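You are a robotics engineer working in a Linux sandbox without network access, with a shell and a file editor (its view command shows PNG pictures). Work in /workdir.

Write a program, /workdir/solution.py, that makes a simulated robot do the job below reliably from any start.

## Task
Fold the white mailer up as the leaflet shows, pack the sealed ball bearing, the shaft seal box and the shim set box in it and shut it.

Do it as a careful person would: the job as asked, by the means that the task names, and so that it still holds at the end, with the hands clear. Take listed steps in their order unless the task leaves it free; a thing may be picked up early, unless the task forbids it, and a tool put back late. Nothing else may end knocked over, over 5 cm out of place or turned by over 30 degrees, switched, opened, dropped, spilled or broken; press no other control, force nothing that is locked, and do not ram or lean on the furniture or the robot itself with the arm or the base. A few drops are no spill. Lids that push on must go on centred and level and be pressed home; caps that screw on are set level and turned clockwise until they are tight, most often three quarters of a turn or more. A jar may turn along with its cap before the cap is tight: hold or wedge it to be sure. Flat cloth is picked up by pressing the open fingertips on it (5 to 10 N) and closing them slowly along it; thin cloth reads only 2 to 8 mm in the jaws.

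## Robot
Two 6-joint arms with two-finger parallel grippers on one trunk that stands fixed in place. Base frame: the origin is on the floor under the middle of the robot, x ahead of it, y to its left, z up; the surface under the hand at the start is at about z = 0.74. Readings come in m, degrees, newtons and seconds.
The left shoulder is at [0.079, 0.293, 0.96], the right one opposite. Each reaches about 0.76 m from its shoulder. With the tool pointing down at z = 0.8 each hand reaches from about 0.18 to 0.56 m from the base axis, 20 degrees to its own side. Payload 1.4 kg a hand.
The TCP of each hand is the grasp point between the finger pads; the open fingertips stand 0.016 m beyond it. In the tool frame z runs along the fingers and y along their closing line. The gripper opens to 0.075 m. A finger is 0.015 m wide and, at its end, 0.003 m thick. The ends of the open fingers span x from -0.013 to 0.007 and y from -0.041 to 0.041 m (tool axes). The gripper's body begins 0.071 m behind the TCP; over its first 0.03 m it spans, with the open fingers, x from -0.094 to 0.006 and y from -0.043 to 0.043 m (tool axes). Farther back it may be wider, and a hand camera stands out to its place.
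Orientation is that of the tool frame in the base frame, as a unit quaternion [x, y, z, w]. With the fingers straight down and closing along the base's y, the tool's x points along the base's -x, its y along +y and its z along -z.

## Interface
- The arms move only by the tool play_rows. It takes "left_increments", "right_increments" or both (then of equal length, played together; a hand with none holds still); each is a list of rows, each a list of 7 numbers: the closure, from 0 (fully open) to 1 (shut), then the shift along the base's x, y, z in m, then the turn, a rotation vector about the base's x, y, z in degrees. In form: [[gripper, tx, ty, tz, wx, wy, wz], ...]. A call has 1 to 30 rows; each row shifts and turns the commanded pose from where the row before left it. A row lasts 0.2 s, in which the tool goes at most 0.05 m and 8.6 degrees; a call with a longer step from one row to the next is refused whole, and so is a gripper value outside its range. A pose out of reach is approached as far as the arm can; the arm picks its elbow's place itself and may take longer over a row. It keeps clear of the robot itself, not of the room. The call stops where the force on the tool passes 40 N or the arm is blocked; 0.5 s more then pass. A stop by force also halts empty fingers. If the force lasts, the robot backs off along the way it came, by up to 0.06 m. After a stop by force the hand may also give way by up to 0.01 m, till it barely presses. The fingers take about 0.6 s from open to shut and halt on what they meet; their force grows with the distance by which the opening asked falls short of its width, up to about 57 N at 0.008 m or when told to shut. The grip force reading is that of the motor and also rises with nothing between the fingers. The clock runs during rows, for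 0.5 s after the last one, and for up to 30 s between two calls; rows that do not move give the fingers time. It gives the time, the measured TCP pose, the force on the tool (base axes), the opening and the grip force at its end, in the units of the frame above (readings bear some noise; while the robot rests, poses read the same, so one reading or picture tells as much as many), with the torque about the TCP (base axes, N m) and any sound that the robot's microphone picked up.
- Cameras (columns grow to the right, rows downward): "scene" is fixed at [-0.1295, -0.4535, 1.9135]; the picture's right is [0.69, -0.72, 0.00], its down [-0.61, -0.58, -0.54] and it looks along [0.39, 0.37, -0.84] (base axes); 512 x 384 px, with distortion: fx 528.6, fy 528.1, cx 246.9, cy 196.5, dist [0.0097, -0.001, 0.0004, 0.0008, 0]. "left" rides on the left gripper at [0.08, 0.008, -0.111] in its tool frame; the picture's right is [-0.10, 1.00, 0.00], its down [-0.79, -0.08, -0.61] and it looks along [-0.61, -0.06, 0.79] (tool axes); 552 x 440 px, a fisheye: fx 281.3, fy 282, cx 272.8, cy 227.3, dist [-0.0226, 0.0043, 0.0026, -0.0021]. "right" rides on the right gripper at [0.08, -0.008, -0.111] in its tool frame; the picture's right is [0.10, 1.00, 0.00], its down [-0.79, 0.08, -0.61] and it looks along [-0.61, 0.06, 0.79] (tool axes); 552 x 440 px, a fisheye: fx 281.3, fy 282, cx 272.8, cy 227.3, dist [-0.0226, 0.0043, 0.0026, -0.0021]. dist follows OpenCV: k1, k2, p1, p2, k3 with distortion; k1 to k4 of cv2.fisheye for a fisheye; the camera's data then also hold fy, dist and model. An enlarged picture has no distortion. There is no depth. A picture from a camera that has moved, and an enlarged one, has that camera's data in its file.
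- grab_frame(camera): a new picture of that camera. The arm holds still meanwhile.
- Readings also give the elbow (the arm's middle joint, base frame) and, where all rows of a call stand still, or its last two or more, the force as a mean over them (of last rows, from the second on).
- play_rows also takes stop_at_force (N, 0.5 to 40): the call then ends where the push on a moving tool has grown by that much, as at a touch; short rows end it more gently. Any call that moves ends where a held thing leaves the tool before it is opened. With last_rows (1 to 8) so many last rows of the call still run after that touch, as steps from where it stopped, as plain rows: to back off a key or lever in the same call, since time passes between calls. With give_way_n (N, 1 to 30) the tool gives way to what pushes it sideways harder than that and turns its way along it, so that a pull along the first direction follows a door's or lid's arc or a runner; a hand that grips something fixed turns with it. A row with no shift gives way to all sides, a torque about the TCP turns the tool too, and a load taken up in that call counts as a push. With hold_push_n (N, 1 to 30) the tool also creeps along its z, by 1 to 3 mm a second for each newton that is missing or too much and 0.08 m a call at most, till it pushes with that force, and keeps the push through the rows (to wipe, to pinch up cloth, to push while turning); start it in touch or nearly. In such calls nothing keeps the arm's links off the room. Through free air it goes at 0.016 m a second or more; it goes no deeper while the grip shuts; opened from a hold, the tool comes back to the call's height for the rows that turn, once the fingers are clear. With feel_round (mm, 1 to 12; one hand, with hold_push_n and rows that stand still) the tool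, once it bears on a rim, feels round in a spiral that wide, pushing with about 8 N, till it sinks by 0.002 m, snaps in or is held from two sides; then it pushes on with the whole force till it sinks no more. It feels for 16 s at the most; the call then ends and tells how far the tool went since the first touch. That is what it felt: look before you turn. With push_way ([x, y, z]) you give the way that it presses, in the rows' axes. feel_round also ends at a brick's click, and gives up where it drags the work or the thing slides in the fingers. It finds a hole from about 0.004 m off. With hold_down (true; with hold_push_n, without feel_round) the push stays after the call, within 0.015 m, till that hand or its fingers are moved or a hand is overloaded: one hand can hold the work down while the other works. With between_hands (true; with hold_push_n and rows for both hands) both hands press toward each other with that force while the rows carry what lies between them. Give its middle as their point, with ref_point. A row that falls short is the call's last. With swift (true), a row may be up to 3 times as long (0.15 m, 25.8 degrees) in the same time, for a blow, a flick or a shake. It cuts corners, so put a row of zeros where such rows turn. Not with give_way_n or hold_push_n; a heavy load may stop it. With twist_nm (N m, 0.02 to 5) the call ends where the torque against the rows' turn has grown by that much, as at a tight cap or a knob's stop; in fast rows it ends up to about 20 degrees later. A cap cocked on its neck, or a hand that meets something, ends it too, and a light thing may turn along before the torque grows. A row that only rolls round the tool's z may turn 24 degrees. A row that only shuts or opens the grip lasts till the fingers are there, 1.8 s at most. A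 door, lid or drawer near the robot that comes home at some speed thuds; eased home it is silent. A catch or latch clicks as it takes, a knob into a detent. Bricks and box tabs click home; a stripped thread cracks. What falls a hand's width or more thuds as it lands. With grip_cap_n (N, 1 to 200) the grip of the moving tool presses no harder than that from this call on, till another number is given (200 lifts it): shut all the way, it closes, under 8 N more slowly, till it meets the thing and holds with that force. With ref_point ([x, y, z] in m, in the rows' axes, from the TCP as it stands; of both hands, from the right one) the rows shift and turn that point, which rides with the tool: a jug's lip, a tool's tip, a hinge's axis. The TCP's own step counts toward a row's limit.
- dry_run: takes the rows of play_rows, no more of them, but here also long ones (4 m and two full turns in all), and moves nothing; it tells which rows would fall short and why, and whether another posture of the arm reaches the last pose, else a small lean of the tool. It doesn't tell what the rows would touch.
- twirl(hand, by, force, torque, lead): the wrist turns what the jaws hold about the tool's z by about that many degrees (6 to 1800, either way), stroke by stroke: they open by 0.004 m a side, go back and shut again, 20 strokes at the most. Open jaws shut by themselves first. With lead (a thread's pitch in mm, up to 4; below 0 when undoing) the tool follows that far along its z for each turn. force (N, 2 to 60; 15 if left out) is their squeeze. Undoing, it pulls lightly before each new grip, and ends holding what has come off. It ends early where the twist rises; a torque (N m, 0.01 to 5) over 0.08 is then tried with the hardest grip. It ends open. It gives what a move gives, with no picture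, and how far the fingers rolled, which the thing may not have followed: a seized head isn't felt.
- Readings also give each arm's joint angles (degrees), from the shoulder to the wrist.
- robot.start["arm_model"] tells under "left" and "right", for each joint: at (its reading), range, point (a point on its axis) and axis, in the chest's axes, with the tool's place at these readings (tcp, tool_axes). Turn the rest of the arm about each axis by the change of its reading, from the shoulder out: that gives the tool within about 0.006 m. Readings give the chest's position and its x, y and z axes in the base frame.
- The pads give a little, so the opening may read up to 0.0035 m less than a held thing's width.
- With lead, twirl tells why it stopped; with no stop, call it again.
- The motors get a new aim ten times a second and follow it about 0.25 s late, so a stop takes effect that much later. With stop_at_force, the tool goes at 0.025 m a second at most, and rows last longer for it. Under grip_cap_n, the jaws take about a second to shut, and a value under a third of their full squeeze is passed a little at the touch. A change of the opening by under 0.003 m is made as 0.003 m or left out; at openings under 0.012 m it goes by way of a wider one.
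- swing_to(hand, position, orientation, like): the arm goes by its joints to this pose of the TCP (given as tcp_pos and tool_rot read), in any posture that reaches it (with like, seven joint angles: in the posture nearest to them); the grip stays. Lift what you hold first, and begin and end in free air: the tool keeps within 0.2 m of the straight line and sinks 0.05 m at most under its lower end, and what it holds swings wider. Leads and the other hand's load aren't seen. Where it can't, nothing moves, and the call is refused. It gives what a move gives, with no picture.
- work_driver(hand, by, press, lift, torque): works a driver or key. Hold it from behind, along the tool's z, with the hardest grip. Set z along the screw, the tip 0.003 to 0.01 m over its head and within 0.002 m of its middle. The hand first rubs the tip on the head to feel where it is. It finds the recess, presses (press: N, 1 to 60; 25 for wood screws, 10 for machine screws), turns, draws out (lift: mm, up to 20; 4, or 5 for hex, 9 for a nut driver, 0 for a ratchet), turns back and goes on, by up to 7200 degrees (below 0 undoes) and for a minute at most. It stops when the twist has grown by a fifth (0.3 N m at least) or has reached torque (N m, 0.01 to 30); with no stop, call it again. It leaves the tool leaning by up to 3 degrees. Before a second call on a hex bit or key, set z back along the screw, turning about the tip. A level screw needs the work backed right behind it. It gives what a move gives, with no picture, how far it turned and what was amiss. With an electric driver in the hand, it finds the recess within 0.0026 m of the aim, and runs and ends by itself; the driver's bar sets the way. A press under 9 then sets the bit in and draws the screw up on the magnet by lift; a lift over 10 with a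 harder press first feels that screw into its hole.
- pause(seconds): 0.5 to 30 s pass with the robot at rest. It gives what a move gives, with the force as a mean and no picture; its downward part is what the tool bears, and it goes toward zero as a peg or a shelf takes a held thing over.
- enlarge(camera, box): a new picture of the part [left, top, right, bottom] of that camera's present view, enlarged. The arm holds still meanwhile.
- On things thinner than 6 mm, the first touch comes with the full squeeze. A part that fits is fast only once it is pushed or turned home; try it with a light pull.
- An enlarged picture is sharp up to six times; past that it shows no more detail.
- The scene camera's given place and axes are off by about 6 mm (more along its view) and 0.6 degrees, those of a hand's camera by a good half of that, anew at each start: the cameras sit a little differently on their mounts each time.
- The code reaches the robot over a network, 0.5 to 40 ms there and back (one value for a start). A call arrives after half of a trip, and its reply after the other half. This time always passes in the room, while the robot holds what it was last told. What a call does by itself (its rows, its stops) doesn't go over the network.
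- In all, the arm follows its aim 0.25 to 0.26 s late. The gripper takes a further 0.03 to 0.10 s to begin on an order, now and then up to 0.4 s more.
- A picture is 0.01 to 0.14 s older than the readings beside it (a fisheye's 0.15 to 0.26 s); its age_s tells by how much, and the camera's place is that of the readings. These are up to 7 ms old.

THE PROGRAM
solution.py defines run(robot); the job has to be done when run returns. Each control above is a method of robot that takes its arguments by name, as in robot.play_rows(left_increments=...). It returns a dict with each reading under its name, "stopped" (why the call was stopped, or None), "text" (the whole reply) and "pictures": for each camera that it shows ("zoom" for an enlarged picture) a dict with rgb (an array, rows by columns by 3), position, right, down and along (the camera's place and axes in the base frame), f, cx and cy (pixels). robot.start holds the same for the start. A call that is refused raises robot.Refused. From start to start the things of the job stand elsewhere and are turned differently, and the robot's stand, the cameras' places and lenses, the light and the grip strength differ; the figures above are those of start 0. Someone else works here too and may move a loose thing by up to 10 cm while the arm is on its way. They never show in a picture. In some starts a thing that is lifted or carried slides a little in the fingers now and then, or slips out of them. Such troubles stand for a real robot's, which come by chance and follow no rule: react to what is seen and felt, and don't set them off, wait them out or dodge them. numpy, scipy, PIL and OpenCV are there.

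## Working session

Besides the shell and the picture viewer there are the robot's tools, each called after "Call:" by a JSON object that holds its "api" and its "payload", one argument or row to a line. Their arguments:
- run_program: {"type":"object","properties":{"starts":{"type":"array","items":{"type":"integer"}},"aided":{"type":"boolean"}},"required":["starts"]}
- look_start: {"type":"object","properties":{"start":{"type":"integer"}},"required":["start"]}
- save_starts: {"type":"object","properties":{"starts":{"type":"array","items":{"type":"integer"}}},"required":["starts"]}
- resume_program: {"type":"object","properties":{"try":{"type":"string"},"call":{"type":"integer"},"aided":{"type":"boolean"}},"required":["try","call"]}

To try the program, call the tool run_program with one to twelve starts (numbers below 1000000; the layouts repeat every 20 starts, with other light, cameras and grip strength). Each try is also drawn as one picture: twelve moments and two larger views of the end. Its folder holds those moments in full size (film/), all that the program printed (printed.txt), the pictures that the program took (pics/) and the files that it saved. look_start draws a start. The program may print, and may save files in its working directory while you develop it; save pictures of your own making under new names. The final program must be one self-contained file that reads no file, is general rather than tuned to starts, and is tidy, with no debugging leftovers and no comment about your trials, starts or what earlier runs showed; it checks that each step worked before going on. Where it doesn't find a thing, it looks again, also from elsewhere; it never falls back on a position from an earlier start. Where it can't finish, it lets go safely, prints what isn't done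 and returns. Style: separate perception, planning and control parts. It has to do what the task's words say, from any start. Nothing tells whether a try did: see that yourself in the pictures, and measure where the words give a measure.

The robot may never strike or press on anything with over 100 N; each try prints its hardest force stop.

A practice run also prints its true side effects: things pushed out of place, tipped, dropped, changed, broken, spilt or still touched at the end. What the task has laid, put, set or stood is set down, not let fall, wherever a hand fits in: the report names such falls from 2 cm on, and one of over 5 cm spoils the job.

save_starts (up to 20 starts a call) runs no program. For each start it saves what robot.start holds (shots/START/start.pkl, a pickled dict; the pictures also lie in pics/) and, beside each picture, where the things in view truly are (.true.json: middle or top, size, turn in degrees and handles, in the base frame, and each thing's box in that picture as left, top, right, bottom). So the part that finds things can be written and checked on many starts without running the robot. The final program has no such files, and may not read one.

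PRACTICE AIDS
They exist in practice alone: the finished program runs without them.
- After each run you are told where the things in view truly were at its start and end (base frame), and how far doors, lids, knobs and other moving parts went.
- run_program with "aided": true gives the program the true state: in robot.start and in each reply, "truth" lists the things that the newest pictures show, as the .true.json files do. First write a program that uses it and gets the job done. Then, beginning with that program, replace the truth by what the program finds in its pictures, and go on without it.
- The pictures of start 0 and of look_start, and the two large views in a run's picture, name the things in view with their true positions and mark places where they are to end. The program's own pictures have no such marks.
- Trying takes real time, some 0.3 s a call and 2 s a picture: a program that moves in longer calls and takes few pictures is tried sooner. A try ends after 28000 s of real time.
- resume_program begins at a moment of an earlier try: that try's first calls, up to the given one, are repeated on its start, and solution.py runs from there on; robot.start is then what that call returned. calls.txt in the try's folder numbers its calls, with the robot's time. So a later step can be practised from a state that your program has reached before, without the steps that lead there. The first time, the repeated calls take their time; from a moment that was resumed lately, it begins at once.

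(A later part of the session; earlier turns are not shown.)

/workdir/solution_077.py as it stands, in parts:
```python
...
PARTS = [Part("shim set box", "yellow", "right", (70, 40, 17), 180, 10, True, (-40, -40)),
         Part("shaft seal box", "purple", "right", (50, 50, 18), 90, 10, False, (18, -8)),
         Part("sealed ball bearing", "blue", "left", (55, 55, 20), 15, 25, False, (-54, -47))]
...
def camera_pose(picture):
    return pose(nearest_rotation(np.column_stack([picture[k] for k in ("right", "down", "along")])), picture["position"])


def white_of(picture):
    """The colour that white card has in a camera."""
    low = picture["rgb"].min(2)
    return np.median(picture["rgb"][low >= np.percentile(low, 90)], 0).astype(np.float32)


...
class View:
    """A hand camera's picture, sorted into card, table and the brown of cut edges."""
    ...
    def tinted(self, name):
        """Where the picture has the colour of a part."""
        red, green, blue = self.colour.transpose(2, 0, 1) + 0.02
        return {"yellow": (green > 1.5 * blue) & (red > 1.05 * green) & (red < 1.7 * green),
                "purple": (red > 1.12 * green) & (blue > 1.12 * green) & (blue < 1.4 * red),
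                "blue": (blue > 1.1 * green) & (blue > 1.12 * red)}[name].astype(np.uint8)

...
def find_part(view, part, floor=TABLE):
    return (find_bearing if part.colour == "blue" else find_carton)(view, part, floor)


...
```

```bash
cd /workdir && cat src/b_sight.py src/e_eyes.py
```

```text
# ======================================================================================
# Perception
# ======================================================================================


def camera_pose(picture):
    return pose(nearest_rotation(np.column_stack([picture[k] for k in ("right", "down", "along")])), picture["position"])


def white_of(picture):
    """The colour that white card has in a camera."""
    low = picture["rgb"].min(2)
    return np.median(picture["rgb"][low >= np.percentile(low, 90)], 0).astype(np.float32)


def read_at(image, pixels):
    flat = pixels.reshape(len(pixels), -1, 2).astype(np.float32)
    return cv2.remap(image, flat, None, cv2.INTER_LINEAR).reshape(pixels.shape[:-1])


class View:
    """A hand camera's picture, sorted into card, table and the brown of cut edges."""

    def __init__(self, picture, place, white):
        self.place = place
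        self.focal = np.array([picture["f"], picture.get("fy", picture["f"])])
        self.centre = np.array([picture["cx"], picture["cy"]])
        self.fisheye = picture["dist"] if picture.get("model") == "fisheye" else None
        self.colour = cv2.GaussianBlur(picture["rgb"].astype(np.float32), (0, 0), 0.7) / white
        red, green, blue = self.colour.transpose(2, 0, 1)
        high, low = self.colour.max(2), self.colour.min(2)
        self.light = (red + blue) / 2
        self.table = ((green - red > 0.07 * (green + red) + 0.01) & (green > blue)).astype(np.float32)
        self.card = ((high - low < 0.14 * high) & (low > 0.42)).astype(np.float32) * (1 - self.table)
        self.brown = cv2.morphologyEx(np.maximum(red - blue, 0) * (red > green), cv2.MORPH_TOPHAT, np.ones((13, 13)))
        self.near_brown = cv2.dilate((self.brown > 0.09).astype(np.float32), np.ones((5, 5)))

    def placed(self, place):
        view = copy.copy(self)
        view.place = place
        return view

    def tinted(self, name):
        """Where the picture has the colour of a part."""
        red, green, blue = self.colour.transpose(2, 0, 1) + 0.02
        return {"yellow": (green > 1.5 * blue) & (red > 1.05 * green) & (red < 1.7 * green),
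                "purple": (red > 1.12 * green) & (blue > 1.12 * green) & (blue < 1.4 * red),
                "blue": (blue > 1.1 * green) & (blue > 1.12 * red)}[name].astype(np.uint8)

    def project(self, points):
        """The pixels of points in the base frame."""
        x = apply(inverse(self.place), points)
        if self.fisheye is None:
            return x[..., :2] / np.maximum(x[..., 2:], 1e-3) * self.focal + self.centre
        radius = np.linalg.norm(x[..., :2], axis=-1, keepdims=True) + 1e-12
        angle = np.minimum(np.arctan2(radius, x[..., 2:]), 1.5)
        bent = angle * np.polyval([*self.fisheye[::-1], 1], angle ** 2)
        return x[..., :2] / radius * bent * self.focal + self.centre

    def from_above(self, image, xs, ys, z):
        """An image laid out on a level plane, with a row for each x and a column for each y."""
        grid = np.stack([*np.meshgrid(xs, ys, indexing="ij"), np.full((len(xs), len(ys)), z)], -1)
        return cv2.remap(image, self.project(grid).astype(np.float32), None, cv2.INTER_LINEAR)


class Outline:
    """Points along the edges of all panels, and which of them a camera sees."""

    NAMES = list(PANELS)
    CORNER = np.array([-140.0, -245.0])

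    def __init__(self):
        self.labels = np.full((900, 980), 255, np.uint8)
        for index, panel in enumerate(PANELS.values()):
            cv2.fillPoly(self.labels, [((np.array(panel.outline) - self.CORNER)[:, ::-1] * 32).astype(np.int32)], index, shift=4)
        samples = [sample for index in range(len(PANELS)) for sample in self.along(index)]
        self.panel, self.point, self.normal, self.cut = map(np.array, zip(*samples))

    def label(self, uv):
        cells = np.clip(np.nan_to_num((uv - self.CORNER) * 2 + 0.5), 0, np.array(self.labels.shape) - 1).astype(int)
        return self.labels[cells[..., 0], cells[..., 1]]

    def along(self, index):
        name = self.NAMES[index]
        corners = np.array(PANELS[name].outline)
        joined = [i for i, other in enumerate(self.NAMES) if name == PANELS[other].parent or other == PANELS[name].parent]
        sense = np.sign(cv2.contourArea(corners.astype(np.float32), True))
        for a, b in zip(corners, np.roll(corners, -1, 0)):
            count, normal = int(np.linalg.norm(b - a) / 4), unit([b[1] - a[1], a[0] - b[0]]) * sense
            for t in (np.arange(count) + 0.5) / count:
                u, v = point = a + t * (b - a)
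                if abs(v) < 228 or not 17 < abs(u) < 47:
                    yield index, np.r_[point, CARD / 2] * MM, np.r_[normal, 0], self.label(point + normal) not in joined

    def poses(self, frame, angles):
        found = {None: frame}
        for name, panel in PANELS.items():
            found[name] = found[panel.parent] @ hinge_pose(name, angles.get(name, 0))
        return np.array([found[name] for name in PANELS])

    def depth(self, poses, eye, points):
        """Where the lines from the eye to these points (at 1) first meet a panel."""
        nearest = np.full(len(points), np.inf)
        for index, place in enumerate(poses):
            start, rays = apply(inverse(place), eye) / MM, (points - eye) @ place[:3, :3] / MM
            t = (CARD * (start[2] > CARD / 2) - start[2]) / (rays[:, 2] + 1e-12)
            hit = (t > 0) & (self.label(start[:2] + t[:, None] * rays[:, :2]) == index)
            nearest = np.where(hit, np.minimum(nearest, t), nearest)
        return nearest

    def seen(self, view, frame, angles):
        """The visible cut edges and rims against the table, with their pixels and the way out of the panel."""
        poses, eye = self.poses(frame, angles), view.place[:3, 3]
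        rots = poses[self.panel, :3, :3]
        middle = np.einsum("nij,nj->ni", rots, self.point) + poses[self.panel, :3, 3]
        normal, up = np.einsum("nij,nj->ni", rots, self.normal), rots[:, :, 2]
        rays = middle - eye
        pixel = np.linalg.norm(rays, axis=1) / view.focal[0]
        rays /= np.linalg.norm(rays, axis=1, keepdims=True)
        side = np.cross(rays, np.cross(normal, up))
        length = np.linalg.norm(side, axis=1)
        side *= (np.sign((side * normal).sum(1)) / (length + 1e-9))[:, None]
        cut = self.cut & ((rays * normal).sum(1) < 0) & (CARD * MM * abs((side * up).sum(1)) > 1.3 * pixel)
        rise = np.where(cut, 0, -np.sign((rays * up).sum(1)) * CARD / 2 * MM)
        place, out = middle + rise[:, None] * up, np.maximum(3.5 * pixel, 3 * MM)[:, None] * side
        inside, outside, face = np.split(self.depth(poses, eye, np.vstack([place - out, place + out, middle + MM * normal])), 3)
        rim = np.isinf(outside) & (abs(inside - 1) < 0.08) & ((side * normal).sum(1) > 0.25)
        pixels = view.project(place)
        keep = np.where(cut, face > 0.99, rim) & (length > 0.35)
        keep &= ((pixels > 5) & (pixels < np.array(view.light.shape[::-1]) - 6)).all(1)
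        along = view.project(place + MM * np.cross(normal, up)) - pixels
        way = along[:, ::-1] * [1, -1] / (np.linalg.norm(along, axis=1, keepdims=True) + 1e-9)
        way *= np.sign(((view.project(place + out) - pixels) * way).sum(1))[:, None]
        local = self.point + rise[:, None] * [0, 0, 1]
        return Edges(*(part[keep] for part in (self.panel, local, cut, pixels, way)))


Edges = namedtuple("Edges", "panel point cut pixels way")
Fit = namedtuple("Fit", "frame angles views spread matched")
OUTLINE = Outline()


def match(view, edges, reach):
    """How far (pixels) along its way the picture has each edge, and whether it has it at all."""
    steps = np.arange(-reach - 3, reach + 3.1, 0.5)
    pixels = edges.pixels[:, None] + edges.way[:, None] * steps[:, None]
    beside = 1.5 * edges.way[:, None, ::-1] * [1, -1]
    light, card, table = (read_at(image, pixels) for image in (view.light, view.card, view.table))
    brown = sum(read_at(view.brown, pixels + k * beside) for k in (-1, 0, 1)) / 3
    rims = (light[:, 4:-8] - light[:, 8:-4]) * (card[:, :-12] > 0.5) * (table[:, 12:] > 0.5)
    cuts = (brown[:, 4:-8] + brown[:, 6:-6] + brown[:, 8:-4]) / 2
    answer, steps = np.where(edges.cut[:, None], cuts, rims), steps[6:-6]
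    best = np.argmax(answer * (1 - 0.5 * abs(steps) / reach), 1)
    near = abs(steps - steps[best, None]) <= 2.5
    peak = (answer * near).max(1)
    weight = np.maximum(answer - 0.6 * peak[:, None], 0) * near + 1e-12
    return weight @ steps / weight.sum(1), (peak > 0.09) & (abs(steps[best]) < reach)


def agreement(view, frame, angles):
    """For each panel, the number of its edge points that the picture bears out, less those that it denies."""
    edges = OUTLINE.seen(view, frame, angles)
    if not len(edges.panel):
        return np.zeros(len(PANELS))
    inside, outside = edges.pixels - 3 * edges.way, edges.pixels + 3 * edges.way
    rims = read_at(view.card, inside) * read_at(view.table, outside) - read_at(view.table, inside)
    brown = read_at(view.near_brown, edges.pixels)
    cuts = brown - 0.7 * (1 - brown) * (read_at(view.card, edges.pixels) + read_at(view.table, edges.pixels))
    return np.bincount(edges.panel, np.where(edges.cut, cuts, rims), len(PANELS))


def fit(views, frame, angles, doubts, loose=(20, 6), slack=(1.5, 0.3), reaches=(14, 9, 5, 3, 2)):
    """Fits the mailer's pose and fold angles to pictures.

    doubts says by how many degrees some angles may be off; loose, how far (mm, degrees) the mailer may have slid;
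    slack, how far each camera may be from its known place."""
    names = list(doubts)
    prior = 1 / np.r_[loose[0], loose, list(doubts.values()), np.tile(np.repeat(slack, 3), len(views))] ** 2

    def state(x, index=None):
        own = np.zeros(6) if index is None else x[3 + len(names):].reshape(-1, 6)[index]
        return (frame @ pose(rot_z(x[2]), [*x[:2] * MM, 0]) @ pose(exp_rot(np.radians(own[3:])), own[:3] * MM),
                {**angles, **{name: angles.get(name, 0) + change for name, change in zip(names, x[3:])}})

    def offsets(x, index, edges):
        poses = OUTLINE.poses(*state(x, index))[edges.panel]
        places = np.einsum("nij,nj->ni", poses[:, :3, :3], edges.point) + poses[:, :3, 3]
        return ((views[index].project(places) - edges.pixels) * edges.way).sum(1)

    x, information, matched = np.zeros(len(prior)), np.diag(prior), 0
    for reach in reaches:
        parts = []
        for index, view in enumerate(views):
            edges = OUTLINE.seen(view, *state(x, index))
            if len(edges.panel) >= 10:
                slopes = [offsets(x + 0.01 * step, index, edges) / 0.01 for step in np.eye(len(x))]
                parts.append((*match(view, edges, reach), np.column_stack(slopes)))
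        if not parts:
            break
        shift, found, slopes = map(np.concatenate, zip(*parts))
        move = np.zeros(len(x))
        for width in (1, 0.5, 0.25, 0.25):
            weight = 0.3 * found / (1 + ((slopes @ move - shift) / (width * reach)) ** 2) ** 2
            information = slopes.T @ (slopes * weight[:, None]) + np.diag(prior)
            move = np.linalg.solve(information, slopes.T @ (weight * shift) - prior * x)
        x, matched = x + move, int((found & (abs(slopes @ move - shift) < 1)).sum())
    frame_found, angles_found = state(x)
    aligned = [view.placed(frame_found @ inverse(state(x, index)[0]) @ view.place) for index, view in enumerate(views)]
    return Fit(frame_found, angles_found, aligned, np.sqrt(np.diag(np.linalg.inv(information))), matched)


def carried_by(name):
    """Which panels move when this one folds."""
    def hangs(other):
        return other is not None and (other == name or hangs(PANELS[other].parent))
    return np.array([hangs(other) for other in PANELS])


def support(found, changes, panels=slice(None)):
    """The number of edge points that speak for some panels, with some fold angles changed."""
    return sum(agreement(view, found.frame, {**found.angles, **changes})[panels].sum() for view in found.views)


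def merit(found):
    """The share of the edges in view that the pictures bear out."""
    return support(found, {}) / (1 + sum(len(OUTLINE.seen(view, found.frame, found.angles).panel) for view in found.views))


def read_mailer(views, frame, angles, expect):
    """Fits the mailer from the angles that a step should have left, and checks each of these against all others."""
    sprung = [name for name, angle in angles.items() if angle not in (0, 90)]
    doubts = {**dict.fromkeys(sprung, 3), **dict.fromkeys(expect, 8)}
    found = fit(views, frame, {**angles, **expect}, doubts)
    if support(found, angles) > support(found, {}) + 20:
        found = fit(views, frame, angles, doubts)
    for name, angle in expect.items():
        choices = [found.angles[name], *np.arange(min(0, angles[name], angle) - 12, max(0, angles[name], angle) + 12, 3)]
        scores = [support(found, {name: choice}, carried_by(name)) for choice in choices]
        if max(scores) > scores[0] + 0.2 * abs(scores[0]) + 10:
            found = fit(views, found.frame, {**found.angles, name: choices[np.argmax(scores)]}, doubts)
    return found


def find_blank(view):
    """The pose of the flat blank that agrees best with a picture."""
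    cell = 4
    xs, ys = np.arange(-200, 1000, cell) * MM, np.arange(-750, 750, cell) * MM
    ground = view.from_above(view.card - view.table, xs, ys, TABLE)
    span = np.arange(-330, 331, cell)
    grid, best = np.stack(np.meshgrid(span, span, indexing="ij"), -1), (-1, None)
    for yaw in range(-90, 91, 3):
        shape = (OUTLINE.label(grid @ rot_z(yaw)[:2, :2]) < 255).astype(np.float32)
        shape = cv2.morphologyEx(shape, cv2.MORPH_CLOSE, np.ones((3, 3)))
        pattern = 2.5 * shape - 1.5 * cv2.dilate(shape, np.ones((13, 13)))
        scores = cv2.matchTemplate(ground, pattern.astype(np.float32), cv2.TM_CCORR) / abs(pattern).sum()
        row, column = np.unravel_index(scores.argmax(), scores.shape)
        if scores.max() > best[0]:
            best = scores.max(), pose(rot_z(yaw), [xs[row] + 330 * MM, ys[column] + 330 * MM, TABLE])
    return best[1]


def find_mailer(views, frame, angles):
    """The pose, up to 12 cm from this one, at which the partly folded mailer covers card and is ringed by table."""
    poses, shifts = OUTLINE.poses(frame, angles), np.arange(-120, 121, 8) * MM
    shifts = np.stack([*np.meshgrid(shifts, shifts), np.zeros((len(shifts),) * 2)], -1).reshape(-1, 1, 3)
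    edge = np.einsum("nij,nj->ni", poses[OUTLINE.panel, :3, :3], OUTLINE.point - 8 * MM * OUTLINE.normal) + poses[OUTLINE.panel, :3, 3]
    ground = apply(frame, np.mgrid[-200:400:12, -300:301:12, :1].reshape(3, -1).T * MM)
    yaws, scores = np.arange(-36, 37, 4), 0
    for view in views:
        hidden = np.isfinite(OUTLINE.depth(poses, view.place[:3, 3], ground)).reshape(50, -1).astype(np.uint8)
        ring = ground[(cv2.dilate(hidden, np.ones((5, 5))) > hidden).ravel()]
        for points, image in ((edge[::4], view.card - view.table), (ring, view.table - view.card)):
            turned = [apply(frame @ pose(rot_z(yaw)) @ inverse(frame), points) for yaw in yaws]
            scores = scores + np.array([read_at(image, view.project(part + shifts)).mean(1) for part in turned])
    yaw, shift = np.unravel_index(scores.argmax(), scores.shape)
    return pose(place=shifts[shift, 0]) @ frame @ pose(rot_z(yaws[yaw]))


PLOT = 5
GROUND = np.moveaxis(np.mgrid[100:800:PLOT, -650:650:PLOT], 0, -1)


def bare_table(views):
    """The plots of the ground that at least two pictures show as table."""
    return sum(view.from_above(view.table, GROUND[:, 0, 0] * MM, GROUND[0, :, 1] * MM, TABLE) for view in views) > 1.5


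CELL = 1.5
XS, YS = np.arange(100, 800, CELL) * MM, np.arange(-650, 650, CELL) * MM


def find_carton(view, part, floor):
    """The pose of a small carton and how well (up to 1) its outline fits. What its foot and its top share is its plan."""
    mask = view.tinted(part.colour)
    cv2.drawContours(mask, cv2.findContours(mask, cv2.RETR_EXTERNAL, cv2.CHAIN_APPROX_SIMPLE)[0], -1, 1, -1)
    plan = np.minimum(*(view.from_above(mask.astype(np.float32), XS, YS, floor + z * MM) for z in (0, part.size[2])))
    best = None, 0
    for outline in cv2.findContours((plan > 0.5).astype(np.uint8), cv2.RETR_EXTERNAL, cv2.CHAIN_APPROX_SIMPLE)[0]:
        (column, row), sides, angle = cv2.minAreaRect(outline)
        ratios = (np.sort(sides)[::-1] * CELL + 0.1) / part.size[:2]
        score = np.minimum(ratios, 1 / ratios).prod() * cv2.contourArea(outline) / max(np.prod(sides), 1)
        if score > best[1]:
            place = XS[0] + row * CELL * MM, YS[0] + column * CELL * MM, floor
            best = pose(rot_z(90 * (sides[0] > sides[1]) - angle), place), score
    return best


def find_bearing(view, part, floor):
    """The pose of the bearing and how much (up to 1) of its blue seal shows as a ring."""
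    plan = view.from_above(view.tinted(part.colour).astype(np.float32), XS, YS, floor + part.size[2] * MM)
    span = np.arange(-27, 28) * CELL
    radius = np.hypot(*np.meshgrid(span, span))
    ring, rest = abs(radius - 21.5) < 2, (radius < 13) | (abs(radius - 35) < 5)
    scores = cv2.filter2D(plan, -1, (ring / ring.sum() - 2 * rest / rest.sum()).astype(np.float32))
    row, column = np.unravel_index(cv2.GaussianBlur(scores, (0, 0), 1).argmax(), scores.shape)
    return pose(place=[XS[row], YS[column], floor]), scores[row, column]


def find_part(view, part, floor=TABLE):
    return (find_bearing if part.colour == "blue" else find_carton)(view, part, floor)


def find_tip(image, near):
    """The pixel of a dark fingertip's apex against a lighter ground, or None."""
    left, top = np.round(near).astype(int) - [20, 18]
    patch = cv2.resize(image[top:top + 40, left:left + 41], None, fx=4, fy=4, interpolation=cv2.INTER_CUBIC)
    ground, finger = np.percentile(patch[:24], 20), np.percentile(patch, 2)
    labels = cv2.connectedComponents((patch < (ground + finger) / 2).astype(np.uint8))[1]
    if ground < 1.5 * finger or not labels[-1].any():
        return None
    rows, columns = np.nonzero(labels == np.bincount(labels[-1][labels[-1] > 0]).argmax())
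    apex = np.array([columns[rows < rows.min() + 12].mean(), rows.min() - 0.5])
    slim = np.ptp(columns[rows < rows.min() + 24]) < 48
    return (apex - 1.5) / 4 + [left, top] if slim and rows.min() > 8 else None


# A picture from a hand: the arm's joints and their sag, and the view placed in the tool's frame.
Shot = namedtuple("Shot", "hand q sag lens")
APEXES = np.array([(7, -39.3, 16), (7, 39.3, 16)]) * MM


def find_tips(lenses):
    """The pixels of both open fingertips on which the pictures of one camera, and the lightest of their pixels, agree best."""
    images, tips = [lens.colour[..., 1] for lens in lenses], []
    for near in lenses[0].project(APEXES):
        found = [tip for image in [np.max(images, 0), *images] if (tip := find_tip(image, near)) is not None]
        alike = max(([other for other in found if abs(other - tip).max() < 0.7] for tip in found), key=len, default=[])
        tips.append(np.median(alike, 0) if len(alike) > 1 else [np.nan] * 2)
    return np.array(tips)


def calibrate(chains, sightings, frame):
    """The errors of both arms and the blank's pose that explain shots of the blank, and how far these scatter."""
    lenses = {hand: [shot.lens for shot, _ in sightings if shot.hand == hand] for hand in HANDS}
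    tips = {hand: find_tips(lenses[hand]) for hand in HANDS}

    def state(x):
        errors = {hand: Errors(chains[hand], part * Errors.DOUBT) for hand, part in zip(HANDS, np.split(x[3:], 2))}
        return errors, pose(rot_z(heading(frame) + 5 * x[2]), [*frame[:2, 3] + 30 * MM * x[:2], TABLE])

    def misses(x):
        errors, place = state(x)
        found = [x]
        for shot, blank in sightings:
            felt = errors[shot.hand].true_pose(shot.q, shot.sag)
            seen = place @ inverse(shot.lens.place @ errors[shot.hand].camera @ blank)
            found += [apply(felt - seen, np.array(TIP) * MM) / MM, log_rot(felt[:3, :3] @ seen[:3, :3].T) / np.radians(0.2)]
        for hand in HANDS:
            lens = lenses[hand][-1]
            found.append(np.nan_to_num(lens.placed(lens.place @ errors[hand].camera).project(APEXES) - tips[hand]).ravel() / 0.6)
        return np.concatenate(found)

    first = least_squares(misses, np.zeros(3 + 2 * len(Errors.DOUBT)), max_nfev=6)
    best = least_squares(misses, first.x, loss="soft_l1", f_scale=2, max_nfev=6)
    return *state(best.x), np.sqrt(np.mean(best.fun[len(best.x):] ** 2))


# How well the outline of a part fits when it is seen whole, and in part.
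WHOLE, PARTLY = 0.72, 0.4


class Eyes:
    """What is known of the mailer, the parts and the table, kept up to date with the hand cameras."""

    def __init__(self, arms):
        self.arms = arms
        self.white = {}
        self.frame = None
        self.angles = {name: 0.0 for name in PANELS if name != "floor"}
        self.parts = {}
        self.packed = set()
        self.table = None

    def shoot(self, hand):
        picture = self.arms.robot.grab_frame(camera=hand)["pictures"][hand]
        arm, q = self.arms.arm[hand], read_joints(self.arms.reply, hand)
        self.white.setdefault(hand, white_of(picture))
        return Shot(hand, q, arm.chain.sag(q), View(picture, inverse(arm.chain.forward(q)) @ camera_pose(picture), self.white[hand]))

    def view(self, shot):
        """A picture, placed where the camera truly was."""
        errors = self.arms.arm[shot.hand].errors
        return shot.lens.placed(errors.true_pose(shot.q, shot.sag) @ shot.lens.place @ errors.camera)

    def sight_blank(self, shot):
        """Where a camera sees the flat blank, in its own frame, or None."""
        view = self.view(shot)
        best = max((fit([view], frame, {}, {}, (0.01, 0.01), (20, 4), (30, 20, 14, 9, 5, 3, 2))
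                    for frame in (find_blank(view), self.frame) if frame is not None), key=lambda found: found.matched)
        if best.matched < 90 or best.spread[3:6].max() > 2.5:
            return None
        blank = inverse(best.views[0].place) @ best.frame
        if self.frame is None:
            self.frame = view.place @ blank
        return blank

    def learn(self, sightings):
        """Corrects both arms by pictures with the blank in them, maps the table, and tells whether the pictures agree."""
        seen = [(shot, blank) for shot, blank in sightings if blank is not None]
        if any(sum(shot.hand == hand for shot, _ in seen) < 5 for hand in HANDS):
            return False
        errors, self.frame, scatter = calibrate({hand: arm.chain for hand, arm in self.arms.arm.items()}, seen, self.frame)
        if scatter > 2:
            return False
        for hand in HANDS:
            self.arms.arm[hand].errors = errors[hand]
        views = [self.view(shot) for shot, _ in sightings]
        self.table = bare_table(views) | under_blank(self.frame, 8)
        for part in PARTS:
            if self.sight(part, views):
                self.table |= under_part(part, self.parts[part], 12)
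        return True

    def look(self, expect):
        """Updates the mailer and the parts from new pictures, and tells whether they showed the mailer.

        expect holds the angles that the last step should have left."""
        views = [self.view(self.shoot(hand)) for hand in HANDS]
        found = read_mailer(views, self.frame, self.angles, expect)
        frame = self.frame
        for _ in range(3):
            if merit(found) < 0.25:
                frame = find_mailer(views, frame, {**self.angles, **expect})
                found = max(found, read_mailer(views, frame, self.angles, expect), key=merit)
        if merit(found) < 0.2 or found.matched < 120 or found.spread[:2].max() > 2.5:
            return False
        self.frame, self.angles = found.frame, found.angles
        for part in PARTS:
            if part not in self.packed:
                self.sight(part, views)
        return True

    def sight(self, part, views, least=WHOLE):
        """Notes where a part lies if a picture shows that much of it, and tells whether one does."""
        place, score = max((find_part(view, part) for view in views), key=lambda found: found[1])
        if score > least:
            self.parts[part] = place
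        return score > least

    def others(self, part):
        """The plots of the table on which the other parts lie."""
        plots = np.zeros(GROUND.shape[:2], bool)
        for other, place in self.parts.items():
            if other != part:
                plots |= under_part(other, place, 0)
        return plots

    def obstacles(self, part):
        """Points on the raised panels of the mailer and on the tops of the other parts."""
        poses = OUTLINE.poses(self.frame, self.angles)[OUTLINE.panel]
        points = np.einsum("nij,nj->ni", poses[:, :3, :3], OUTLINE.point) + poses[:, :3, 3]
        tops = np.insert(GROUND[self.others(part)] * MM, 2, TABLE + 18 * MM, 1)
        return np.vstack([points[points[:, 2] > TABLE + 10 * MM], tops])

    def askew(self, part):
        """How far a part sits from the middle of the jaws that carry it."""
        foot = apply(self.arms.where(part.hand), np.array(TIP) * MM) - GRIP_HEIGHT * MM * Z
        place, score = find_part(self.view(self.shoot(part.hand)), part, foot[2])
        return np.clip(place[:3, 3] - foot, -12 * MM, 12 * MM) if score > WHOLE else 0 * Z

    def uncovered(self):
        """Whether the hands that stand over the mailer see the parts' colours in it. Purple is in the lid's print too."""
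        inside = apply(self.frame, np.mgrid[-50:51:3, -80:81:3, 18:19].reshape(3, -1).T * MM)
        views = [self.view(self.shoot(hand)) for hand in HANDS]
        return sum(read_at(view.tinted(colour), view.project(inside)).sum() for view in views for colour in ("yellow", "blue")) > 100

    def in_box(self, part):
        """Whether the hand that stands over the mailer sees its part inside."""
        place, score = find_part(self.view(self.shoot(part.hand)), part, TABLE + CARD * MM)
        return score > PARTLY and (abs(apply(inverse(self.frame), place[:3, 3])[:2]) < (50 * MM, 80 * MM)).all()
```

```bash
cd /workdir && cat src/a_geometry.py && sed -n 1,140p src/d_arms.py
```

```text
"""Folds the white mailer, packs the three parts in it and shuts it.

The file has four parts: geometry, perception, planning and control.
Poses are 4 x 4 matrices in metres. Places on the mailer are in millimetres in its own frame:
the origin is under the middle of its floor, u runs toward the lid, v to the left and z up.
"""
import copy
import re
from collections import namedtuple
from functools import partial

import cv2
import numpy as np
from scipy.optimize import least_squares
from scipy.spatial.transform import Rotation

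# ======================================================================================
# Geometry
# ======================================================================================

HANDS = ("left", "right")
OTHER = {"left": "right", "right": "left"}
SIGN = {"left": 1, "right": -1}
MM = 1e-3
TABLE = 0.74
PLANK = 0.18  # the least x at which a hand is clear of the robot's body

# In the tool's frame: the shut fingertips (mm), and the outer corners of the camera and the gripper's body.
TIP = (1, 0, 16)
HAND_CORNERS = np.array([(96, 0, -124), (7, 43, -88), (7, -43, -88), (-94, 43, -88), (-94, -43, -88)]) * MM


def unit(v):
    v = np.asarray(v, float)
    return v / np.linalg.norm(v)


def exp_rot(vector):
    return cv2.Rodrigues(np.asarray(vector, float).reshape(3))[0]


def log_rot(rot):
    return Rotation.from_matrix(rot).as_rotvec()


def rot_x(degrees):
    return exp_rot([np.radians(degrees), 0, 0])


def rot_y(degrees):
    return exp_rot([0, np.radians(degrees), 0])


def rot_z(degrees):
    return exp_rot([0, 0, np.radians(degrees)])


def sind(degrees):
    return np.sin(np.radians(degrees))


def cosd(degrees):
    return np.cos(np.radians(degrees))


def pose(rot=np.eye(3), place=(0, 0, 0)):
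    out = np.eye(4)
    out[:3, :3], out[:3, 3] = rot, place
    return out


def inverse(p):
    return pose(p[:3, :3].T, -p[:3, :3].T @ p[:3, 3])


def apply(p, points):
    return np.asarray(points, float) @ p[:3, :3].T + p[:3, 3]


def blend(a, b, t):
    rot = exp_rot(t * log_rot(b[:3, :3] @ a[:3, :3].T)) @ a[:3, :3]
    return pose(rot, a[:3, 3] * (1 - t) + b[:3, 3] * t)


def apart(a, b):
    """The distance (m) and the angle (degrees) between two poses."""
    return np.linalg.norm(b[:3, 3] - a[:3, 3]), np.degrees(np.linalg.norm(log_rot(b[:3, :3] @ a[:3, :3].T)))


def nearest_rotation(matrix):
    u, _, vt = np.linalg.svd(matrix)
    return u @ vt


def heading(p):
    return np.degrees(np.arctan2(p[1, 0], p[0, 0]))


def spaced(start, end, step):
    """Evenly spaced values after start, up to and with end."""
    return np.linspace(start, end, max(1, int(np.ceil(abs(end - start) / step))) + 1)[1:]


# ---- The arms

JOINTS = [0, 1, 3, 4, 5, 6]
STIFFNESS = np.array([75, 75, 75, 10, 10, 10.0])
FRICTION = np.radians([0.42, 0.6, 0.75, 0.95, 1.05, 0.75])
GEAR_FRICTION = np.radians([0.06, 0.1, 0.06, 0.2, 0.2, 0.2])
DROOP = np.radians([0, 0.026, 0.025, 0, 0, 0])
FLEX = np.radians([0.03, 0.03, 0.08, 1.0, 1.0, 0.8])
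STRAIGHT_ELBOW = np.radians(25)


class Chain:
    """The kinematics of one arm."""

    def __init__(self, model, chest):
        self.home = np.radians(np.array(model["at"])[JOINTS])
        self.limits = np.radians(np.array(model["range"])[JOINTS])
        self.limits[2, 0] = max(self.limits[2, 0], STRAIGHT_ELBOW)
        self.points = np.array(model["point"])[JOINTS] + chest
        self.axes = np.array([unit(model["axis"][j]) for j in JOINTS])
        self.tool = pose(nearest_rotation(np.array(model["tool_axes"]).T), np.array(model["tcp"]) + chest)

    def links(self, q):
        """The tool's pose, and a point on each joint's axis with that axis."""
        rot, shift = np.eye(3), np.zeros(3)
        points, axes = np.empty((6, 3)), np.empty((6, 3))
        for j in range(6):
            points[j], axes[j] = rot @ self.points[j] + shift, rot @ self.axes[j]
            rot = rot @ exp_rot(self.axes[j] * (q[j] - self.home[j]))
            shift = points[j] - rot @ self.points[j]
        return pose(rot, shift) @ self.tool, points, axes

    def forward(self, q):
        return self.links(q)[0]

    def jacobian(self, q):
        tool, points, axes = self.links(q)
        return tool, np.vstack([np.cross(axes, tool[:3, 3] - points).T, axes.T])

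    def solve(self, goal, q):
        """The joint angles near q that come closest to the goal, and how far they miss it."""
        weight = np.array([1, 1, 1, 0.2, 0.2, 0.2])
        low, high = self.limits[:, 0] + 0.04, self.limits[:, 1] - 0.04
        for _ in range(40):
            tool, jac = self.jacobian(q)
            miss = np.r_[goal[:3, 3] - tool[:3, 3], log_rot(goal[:3, :3] @ tool[:3, :3].T)] * weight
            if np.linalg.norm(miss) < 3e-5:
                break
            jac = jac * weight[:, None]
            step = np.linalg.solve(jac.T @ jac + 1e-5 * np.eye(6), jac.T @ miss)
            held = ((q <= low) & (step < 0)) | ((q >= high) & (step > 0))
            if held.any():
                jac = jac * ~held
                step = np.linalg.solve(jac.T @ jac + 1e-5 * np.eye(6), jac.T @ miss)
            q = np.clip(q + step * min(1, 0.4 / max(1e-9, abs(step).max())), low, high)
        return q, np.linalg.norm(miss)

    def torques(self, q, load):
        """The torques on the joints from the arm's weight, and those with which the tool exerts a load."""
        tool, points, axes = self.links(q)
        centres = np.array([points[0], (points[1] + points[2]) / 2, (points[2] + points[3]) / 2,
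                            points[3], points[4], apply(tool, [-0.04, 0, -0.1])])
        masses = np.array([0, 1.5, 1.0, 0.45, 0.4, 0.7])
        outer = np.cumsum(masses[::-1])[::-1]
        lever = np.cumsum((centres * masses[:, None])[::-1], 0)[::-1] - outer[:, None] * points
        weight = 9.81 * (lever[:, 0] * axes[:, 1] - lever[:, 1] * axes[:, 0])
        return weight, np.cross(axes, tool[:3, 3] - points) @ load[:3] + axes @ load[3:]

    def sag(self, q, load=np.zeros(6)):
        """How far each joint bends beyond its reading."""
        weight, work = self.torques(q, load)
        return FLEX * (weight - work)


class Errors:
    """How an arm truly differs from its readings: at its joints, its foot, its tool and its camera (degrees, mm)."""

    DOUBT = np.array([0.7, 0.7, 0.7, 2.5, 2.5, 2.5] + [10, 10, 5, 0.3, 1] + [1, 1, 2] + [2.5] * 3 + [0.35] * 3)

    def __init__(self, chain, x=0 * DOUBT):
        self.chain = chain
        self.joints = np.radians(x[:6])
        self.foot = pose(exp_rot(np.radians([*x[9:11], 0])), chain.points[0] + x[6:9] * MM) @ pose(place=-chain.points[0])
        self.tool = pose(place=x[11:14] * MM)
        self.camera = pose(exp_rot(np.radians(x[17:])), x[14:17] * MM)

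    def true_pose(self, q, sag):
        return self.foot @ self.chain.forward(q + self.joints + sag) @ self.tool

    def joints_for(self, goal, near, sag):
        q, miss = self.chain.solve(inverse(self.foot) @ goal @ inverse(self.tool), near + self.joints + sag)
        return q - self.joints - sag, miss


def read_pose(reply, hand):
    return pose(Rotation.from_quat(reply[hand + "_tool_rot"]).as_matrix(), reply[hand + "_tcp_pos"])


def read_joints(reply, hand):
    return np.radians(np.array(reply[hand + "_joint angles"])[JOINTS])


# ---- The mailer: its panels as they lie in the flat blank (mm)

CARD = 2.6
Panel = namedtuple("Panel", "parent hinge axis outline")


def mirrored(outline):
    return [(u, -v) for u, v in outline][::-1]


def make_panels():
    ear = [(64.6, 94.8), (122, 94.8), (120.1, 127.5), (106, 152.3), (69, 152.3), (64.6, 148.2)]
    wing = [(127.2, 86.8), (237.4, 86.8), (218.3, 140.7), (176.6, 140.7), (161.8, 132), (150.8, 124.2),
            (139.6, 114.2), (132.6, 105.2), (128.4, 96.2)]
    front = [(-61.5, 95), (-124.2, 95), (-124.2, 11.5), (-119, 10.2), (-115, 6.4), (-113.3, 0.5)]
    tuck = [(300.6, 60.6), (298.8, 69.2), (293.8, 76.6), (286.6, 81.2), (278.4, 82.7), (244, 82.7)]
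    panels = {
        "floor": Panel(None, None, None, [(-61.5, -98.3), (61.5, -98.3), (61.5, 98.3), (-61.5, 98.3)]),
        "front wall": Panel("floor", (-61.5, 0), (0, 1), front + mirrored(front)),
        "back wall": Panel("floor", (61.5, 0), (0, -1), [(61.5, -95), (124.8, -95), (124.8, 95), (61.5, 95)]),
        "lid": Panel("back wall", (124.8, 0), (0, -1), [(124.8, -87.3), (244, -87.3), (244, 87.3), (124.8, 87.3)]),
        "tuck": Panel("lid", (244, 0), (0, -1), tuck + mirrored(tuck)),
    }
    for side, sign in SIGN.items():
        for name, parent, hinge, outline in (
                ("front ear", "front wall", 94.8, [(-u, v) for u, v in ear][::-1]),
                ("back ear", "back wall", 94.8, ear),
                ("outer wall", "floor", 98.3,
                 [(-61.5, 98.3), (61.5, 98.3), (62.8, 104.5), (62.8, 161.4), (-62.8, 161.4), (-62.8, 104.5)]),
                ("wall top", side + " outer wall", 161.4, [(-58.6, 161.4), (58.6, 161.4), (58.5, 168), (-58.5, 168)]),
                ("inner wall", side + " wall top", 168, [(-58.5, 168), (58.5, 168), (55.8, 228.9), (-55.8, 228.9)]),
                ("lid wing", "lid", 86.8, wing)):
            panels[side + " " + name] = Panel(parent, (0, sign * hinge), (sign, 0),
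                                              outline if sign > 0 else mirrored(outline))
    return panels


PANELS = make_panels()


def hinge_pose(name, angle):
    panel = PANELS[name]
    if panel.parent is None:
        return np.eye(4)
    rot = exp_rot(np.radians(angle) * np.array([*panel.axis, 0.0]))
    hinge = np.array([*panel.hinge, CARD / 2]) * MM
    return pose(rot, hinge - rot @ hinge)


def panel_pose(name, angles):
    """Takes points of the flat blank to where a panel carries them at these fold angles."""
    if name is None:
        return np.eye(4)
    return panel_pose(PANELS[name].parent, angles) @ hinge_pose(name, angles.get(name, 0))


# ---- The parts

# A part: its hand, size (mm), the angle after which it looks the same, the squeeze (N) that it takes,
# whether the jaws stand across the box to pack it, and the v at which it is lowered and let go.
Part = namedtuple("Part", "name colour hand size symmetry squeeze across places")
PARTS = [Part("shim set box", "yellow", "right", (70, 40, 17), 180, 10, True, (-40, -40)),
         Part("shaft seal box", "purple", "right", (50, 50, 18), 90, 10, False, (18, -8)),
         Part("sealed ball bearing", "blue", "left", (55, 55, 20), 15, 25, False, (-54, -47))]


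# ======================================================================================
# Control
# ======================================================================================


class Trouble(Exception):
    """A step that did not work and cannot be mended."""


class Arm:
    """What one arm is asked to do, and the corrections that make it do so."""

    def __init__(self, hand, start):
        self.hand = hand
        self.chain = Chain(start["arm_model"][hand], np.array(start["chest position"]))
        self.errors = Errors(self.chain)
        self.gap = OPEN
        self.lost = False
        self.restart(start)

    def restart(self, reply):
        """Takes up the arm where it stands."""
        self.q = read_joints(reply, self.hand)
        self.command = read_pose(reply, self.hand)
        self.side = np.zeros(6)
        self.trim = np.zeros(6)
        self.load = NO_LOAD
        self.trail = []

    def rewind(self, command, q, load, gap):
        """Takes up the arm at a row that it could not quite reach."""
        self.command, self.q, self.load, self.gap, self.lost = command, q, load, gap, True

    def true_pose(self, q):
        return self.errors.true_pose(q, self.chain.sag(q, self.load))

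    def joints_for(self, goal, near, load=NO_LOAD):
        return self.errors.joints_for(goal, near, self.chain.sag(near, load))

    def give(self, load):
        """How far a load would move the free hand."""
        jac = self.chain.jacobian(self.q)[1]
        return jac[:3] @ (jac.T @ load * (1 / STIFFNESS + FLEX))

    def step_to(self, q, load):
        """The commands that bring the joints to q against their friction, with a load on the tool."""
        side = np.clip(self.side + (q - self.q) / np.radians(0.15), -1, 1)
        self.trim = self.trim * (1 - abs(side - self.side) / 3)
        self.q, self.load, self.side = q, load, side
        weight, work = self.chain.torques(q, load)
        aim = q + (FRICTION + GEAR_FRICTION * abs(weight - work)) * side - DROOP * weight + self.trim + work / STIFFNESS
        goal = self.chain.forward(np.clip(aim, self.chain.limits[:, 0] + 0.01, self.chain.limits[:, 1] - 0.01))
        distance, angle = apart(self.command, goal)
        count = int(max(distance / 0.048, angle / 8.4)) + 1
        start, rows = self.command, []
        for i in range(count):
            aim = blend(start, goal, (i + 1) / count)
            turn = np.degrees(log_rot(aim[:3, :3] @ self.command[:3, :3].T))
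            rows.append([np.clip(1 - self.gap / OPEN, 0, 1), *(aim[:3, 3] - self.command[:3, 3]), *turn])
            self.command = aim
            self.trail.append((aim, q, load, self.gap))
        return rows

    def rows_for(self, ways):
        rows = []
        for way in ways:
            start, q, gap, load = self.true_pose(self.q), self.q, self.gap, self.load
            goal = start if way.pose is None else way.pose
            new_gap = gap if way.gap is None else way.gap
            new_load = load if way.load is None else way.load
            distance, angle = apart(start, goal)
            count = int(np.ceil(max(distance / (way.step * MM), angle / 6.5, way.rows, 1) - 0.05))
            if way.free:
                end = self.joints_for(goal, self.seed_for(goal))[0]
                count = max(count, int(np.ceil(abs(end - q).max() / np.radians(6.5))))
            for i in range(1, count + 1):
                t = i / count
                self.gap = gap + (new_gap - gap) * t
                share = load + (new_load - load) * t
                if way.free:
                    self.trim = self.trim * (1 - t)
                    joints = q + (end - q) * t
                else:
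                    joints = self.joints_for(blend(start, goal, t), self.q, share)[0]
                rows += self.step_to(joints, share)
        return rows

    def retrace(self, trail):
        """The rows that take up the rest of a path that was cut short."""
        rows = []
        for _, q, load, self.gap in trail:
            rows += self.step_to(q, load)
        return rows

    def strain(self, goal):
        """How ill a pose suits the arm: out of reach, near a joint's end, or with the hand at the robot's plank."""
        q, miss = self.joints_for(goal, self.seed_for(goal))
        room = np.degrees(np.minimum(q - self.chain.limits[:, 0], self.chain.limits[:, 1] - q))
        plank = max(0, PLANK - apply(self.chain.forward(q), HAND_CORNERS)[:, 0].min())
        stretch = np.maximum(0, 1 - room[2] / 35)
        return (miss + plank) / MM + np.maximum(0, 1 - room / 15).sum() + stretch + abs(q[5]) / 10

    def seed_for(self, goal):
        """The posture from which the goal is reached best."""
        seeds = [np.r_[self.chain.home[:5], roll] for roll in np.radians([-80, 0, 80])]
        return min((self.chain.solve(goal, seed) for seed in seeds), key=lambda found: round(found[1], 4))[0]


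class Arms:
    """Moves both arms along paths of true poses."""

    def __init__(self, robot):
        self.robot = robot
        self.reply = robot.start
        self.clicks = 0
        self.arm = {hand: Arm(hand, robot.start) for hand in HANDS}

    def where(self, hand):
        return self.arm[hand].true_pose(read_joints(self.reply, hand))

    def aim(self, hand):
        return self.arm[hand].true_pose(self.arm[hand].q)

    def opening(self, hand):
        return self.reply[hand + "_gripper_width"] / MM

    def squeeze(self, hand):
        return self.reply[hand + "_grasp_force"]

    def move(self, paths, **options):
        """Plays a list of ways for each hand, both at once."""
        return self.play({hand: self.arm[hand].rows_for(ways) for hand, ways in paths.items()}, **options)

    def play(self, rows, carrying=False, **options):
        """Plays rows, and tells whether all of them ran.

        It goes on after a row that falls a little short, and, unless a part is carried, after card has left the jaws."""
        count = max(len(part) for part in rows.values())
```

```bash
cd /workdir && cut -c1-150 runs/077_start119/calls.txt | sed -n 25,60p; cat runs/077_start119/pics/035_right.json; python3 - <<'E'
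import cv2,glob,numpy as np
fs=sorted(glob.glob('/workdir/runs/077_start119/pics/*_right.png'))[9:17]
ims=[cv2.resize(cv2.imread(f)[60:280,190:380],None,fx=2,fy=2,interpolation=cv2.INTER_CUBIC) for f in fs]
cv2.imwrite('/workdir/tmp/a.png',np.vstack([np.hstack(ims[0::2]),np.hstack(ims[1::2])]))
E
```

```text
25 36.5 s play_rows
26 42.1 s play_rows
27 42.1 s grab_frame
28 43.8 s play_rows
29 43.8 s grab_frame
30 45.9 s play_rows
31 49.9 s play_rows
32 50.8 s play_rows
33 50.9 s grab_frame
34 52.5 s play_rows
35 52.5 s grab_frame
36 54.7 s play_rows
37 58.6 s play_rows
38 59.8 s play_rows
39 60.7 s play_rows
40 60.8 s grab_frame
41 62.4 s play_rows
42 62.5 s grab_frame
43 64.6 s play_rows
44 68.6 s play_rows
45 69.5 s play_rows
46 70.4 s play_rows
47 70.5 s grab_frame
48 72.1 s play_rows
49 72.2 s grab_frame
50 74.3 s play_rows
51 78.2 s play_rows
52 79.2 s play_rows
53 80.1 s play_rows
54 81.1 s play_rows
55 81.1 s grab_frame
56 82.7 s play_rows
57 82.8 s grab_frame
58 84.9 s play_rows
59 88.8 s play_rows
60 89.8 s play_rows
{"position": [0.4057, -0.2988, 0.881], "right": [-0.9518, -0.3064, 0.006], "down": [-0.203, 0.6445, 0.7372], "along": [-0.2298, 0.7004, -0.6756], "f": 281.3, "cx": 272.8, "cy": 227.3, "fy": 282.0, "dist": [-0.0226, 0.0043, 0.0026, -0.0021], "model": "fisheye", "age_s": 0.246}
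```

View /workdir/tmp/a.png

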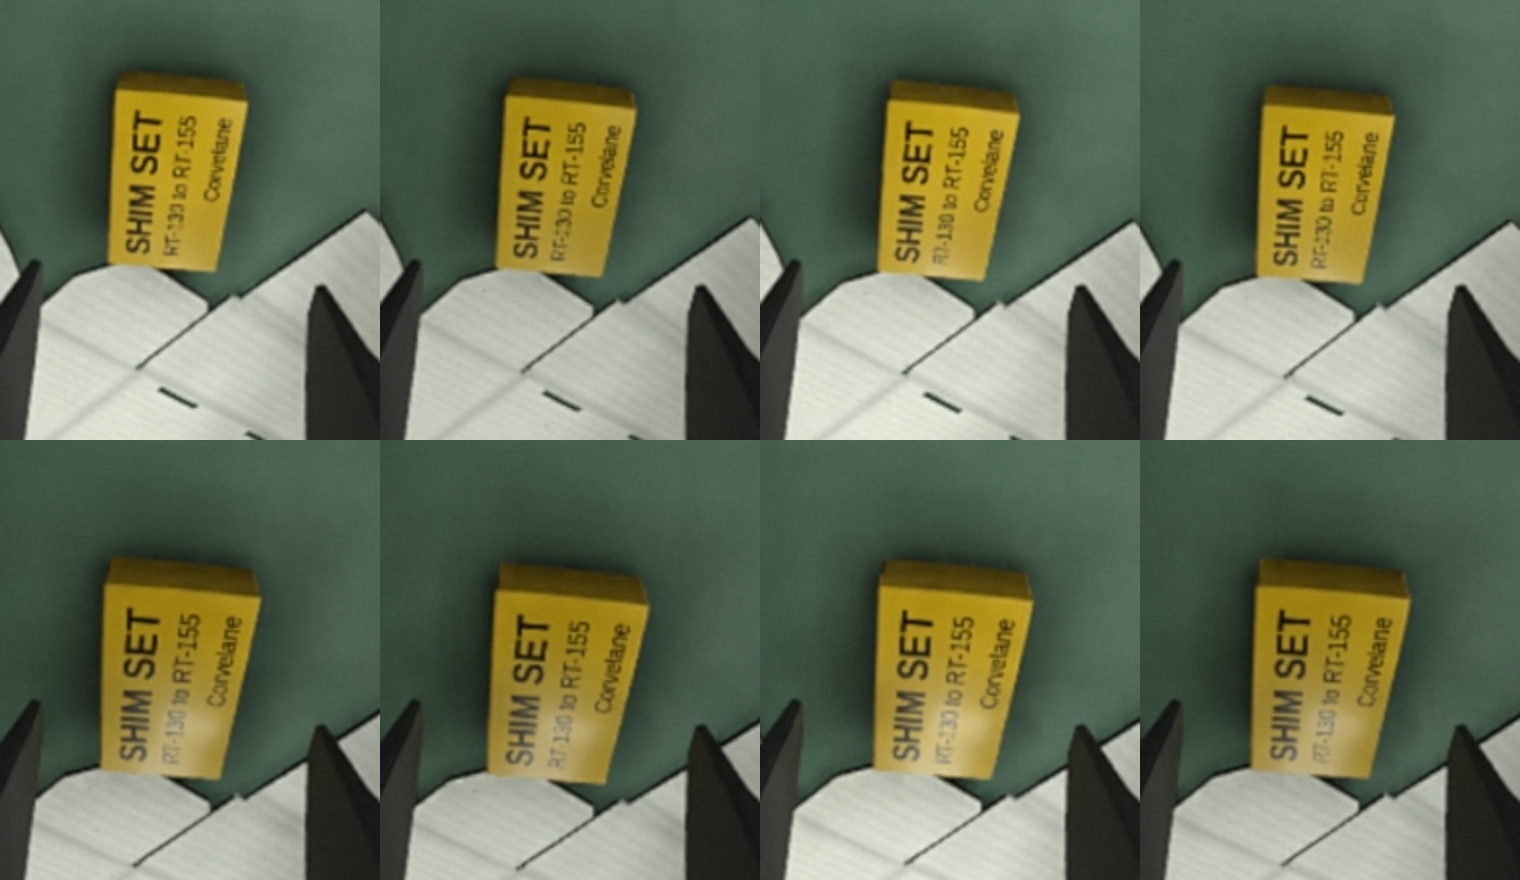

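```bash
cd /workdir && cat > tmp/g1.py <<'E'
import sys,glob,json,cv2,numpy as np,importlib.util
def load(p):
    s=importlib.util.spec_from_file_location('m',p); m=importlib.util.module_from_spec(s); s.loader.exec_module(m); return m
def pic(f):
    d=json.load(open(f[:-4]+'.json')); d['rgb']=cv2.imread(f)[...,::-1].copy(); return d
def views(S,run,hand):
    fs=sorted(glob.glob(f'{run}/pics/*_{hand}.png'))[1:]
    w=S.white_of(pic(fs[0]))
    for f in fs:
        p=pic(f); yield f,S.View(p,S.camera_pose(p),w)
if __name__=='__main__':
    S=load('/workdir/solution_077.py')
    ims=[]
    for f,v in list(views(S,'/workdir/runs/077_start119','right'))[8:14]:
        pl,sc=S.find_part(v,S.PARTS[0]); print(f[-13:],round(sc,3),pl[:3,3].round(4))
        m=v.tinted('yellow'); im=cv2.imread(f); im[m==0]//=3
        ims.append(cv2.resize(im[60:280,190:380],None,fx=2,fy=2))
        if '035' in f: print(v.colour[150:240:6,280].round(2))
    cv2.imwrite('/workdir/tmp/a.png',np.hstack(ims[:4]))
E
python3 tmp/g1.py; ls tmp/*.py | tr '\n' ' '; nproc; ls runs/076_start103; head -c 600 runs/076_start103/pics/002_left.json
```

```text
033_right.png 0.891 [ 0.3722 -0.2022  0.74  ]
035_right.png 0.652 [ 0.3732 -0.203   0.74  ]
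[[0.48 0.37 0.02]
 [0.49 0.38 0.06]
 [0.5  0.39 0.05]
 [0.7  0.57 0.19]
 [0.63 0.52 0.22]
 [0.47 0.38 0.18]
 [0.59 0.5  0.31]
 [0.73 0.64 0.43]
 [0.72 0.66 0.53]
 [0.76 0.69 0.55]
 [0.86 0.76 0.55]
 [0.84 0.74 0.54]
 [0.85 0.75 0.56]
 [0.51 0.47 0.36]
 [0.68 0.67 0.67]]
040_right.png 0.885 [ 0.3726 -0.2037  0.74  ]
042_right.png 0.638 [ 0.3733 -0.2035  0.74  ]
048_right.png 0.874 [ 0.3723 -0.2024  0.74  ]
050_right.png 0.612 [ 0.3725 -0.2011  0.74  ]
tmp/c1.py tmp/c2.py tmp/c3.py tmp/cal1.py tmp/cal2.py tmp/cov.py tmp/creep_solution.py tmp/e1.py tmp/e2.py tmp/ear.py tmp/ed.py tmp/ends.py tmp/exp_old.py tmp/f1.py tmp/f2.py tmp/feas.py tmp/fitgeo.py tmp/fr.py tmp/fuzz.py tmp/g1.py tmp/g2.py tmp/hand.py tmp/i0.py tmp/i1.py tmp/i2.py tmp/i3.py tmp/id1.py tmp/id2.py tmp/id3.py tmp/ident.py tmp/kp.py tmp/lab_old.py tmp/lk.py tmp/lock.py tmp/mk.py tmp/nip.py tmp/p1.py tmp/p2.py tmp/p3.py tmp/p4.py tmp/p5.py tmp/p6.py tmp/p7.py tmp/r0.py tmp/r1.py tmp/r2.py tmp/replay.py tmp/rl.py tmp/rl2.py tmp/roll.py tmp/slot.py tmp/sol.py tmp/st.py tmp/survey.py tmp/t0.py tmp/t1.py tmp/t2.py tmp/v1.py tmp/v2.py tmp/v3.py tmp/v4.py tmp/v5.py tmp/views.py tmp/w1.py tmp/x1.py tmp/x2.py tmp/x3.py tmp/x4.py tmp/x5.py tmp/x6.py tmp/x7.py tmp/x8.py tmp/x9.py 2
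calls.txt
film
film.png
pics
printed.txt
solution.py
{"position": [0.219, 0.1325, 1.0989], "right": [0.0917, 0.9958, 0.0079], "down": [0.71, -0.071, 0.7006], "along": [0.6982, -0.0587, -0.7136], "f": 281.3, "cx": 272.8, "cy": 227.3, "fy": 282.0, "dist": [-0.0226, 0.0043, 0.0026, -0.0021], "model": "fisheye", "age_s": 0.18}
```

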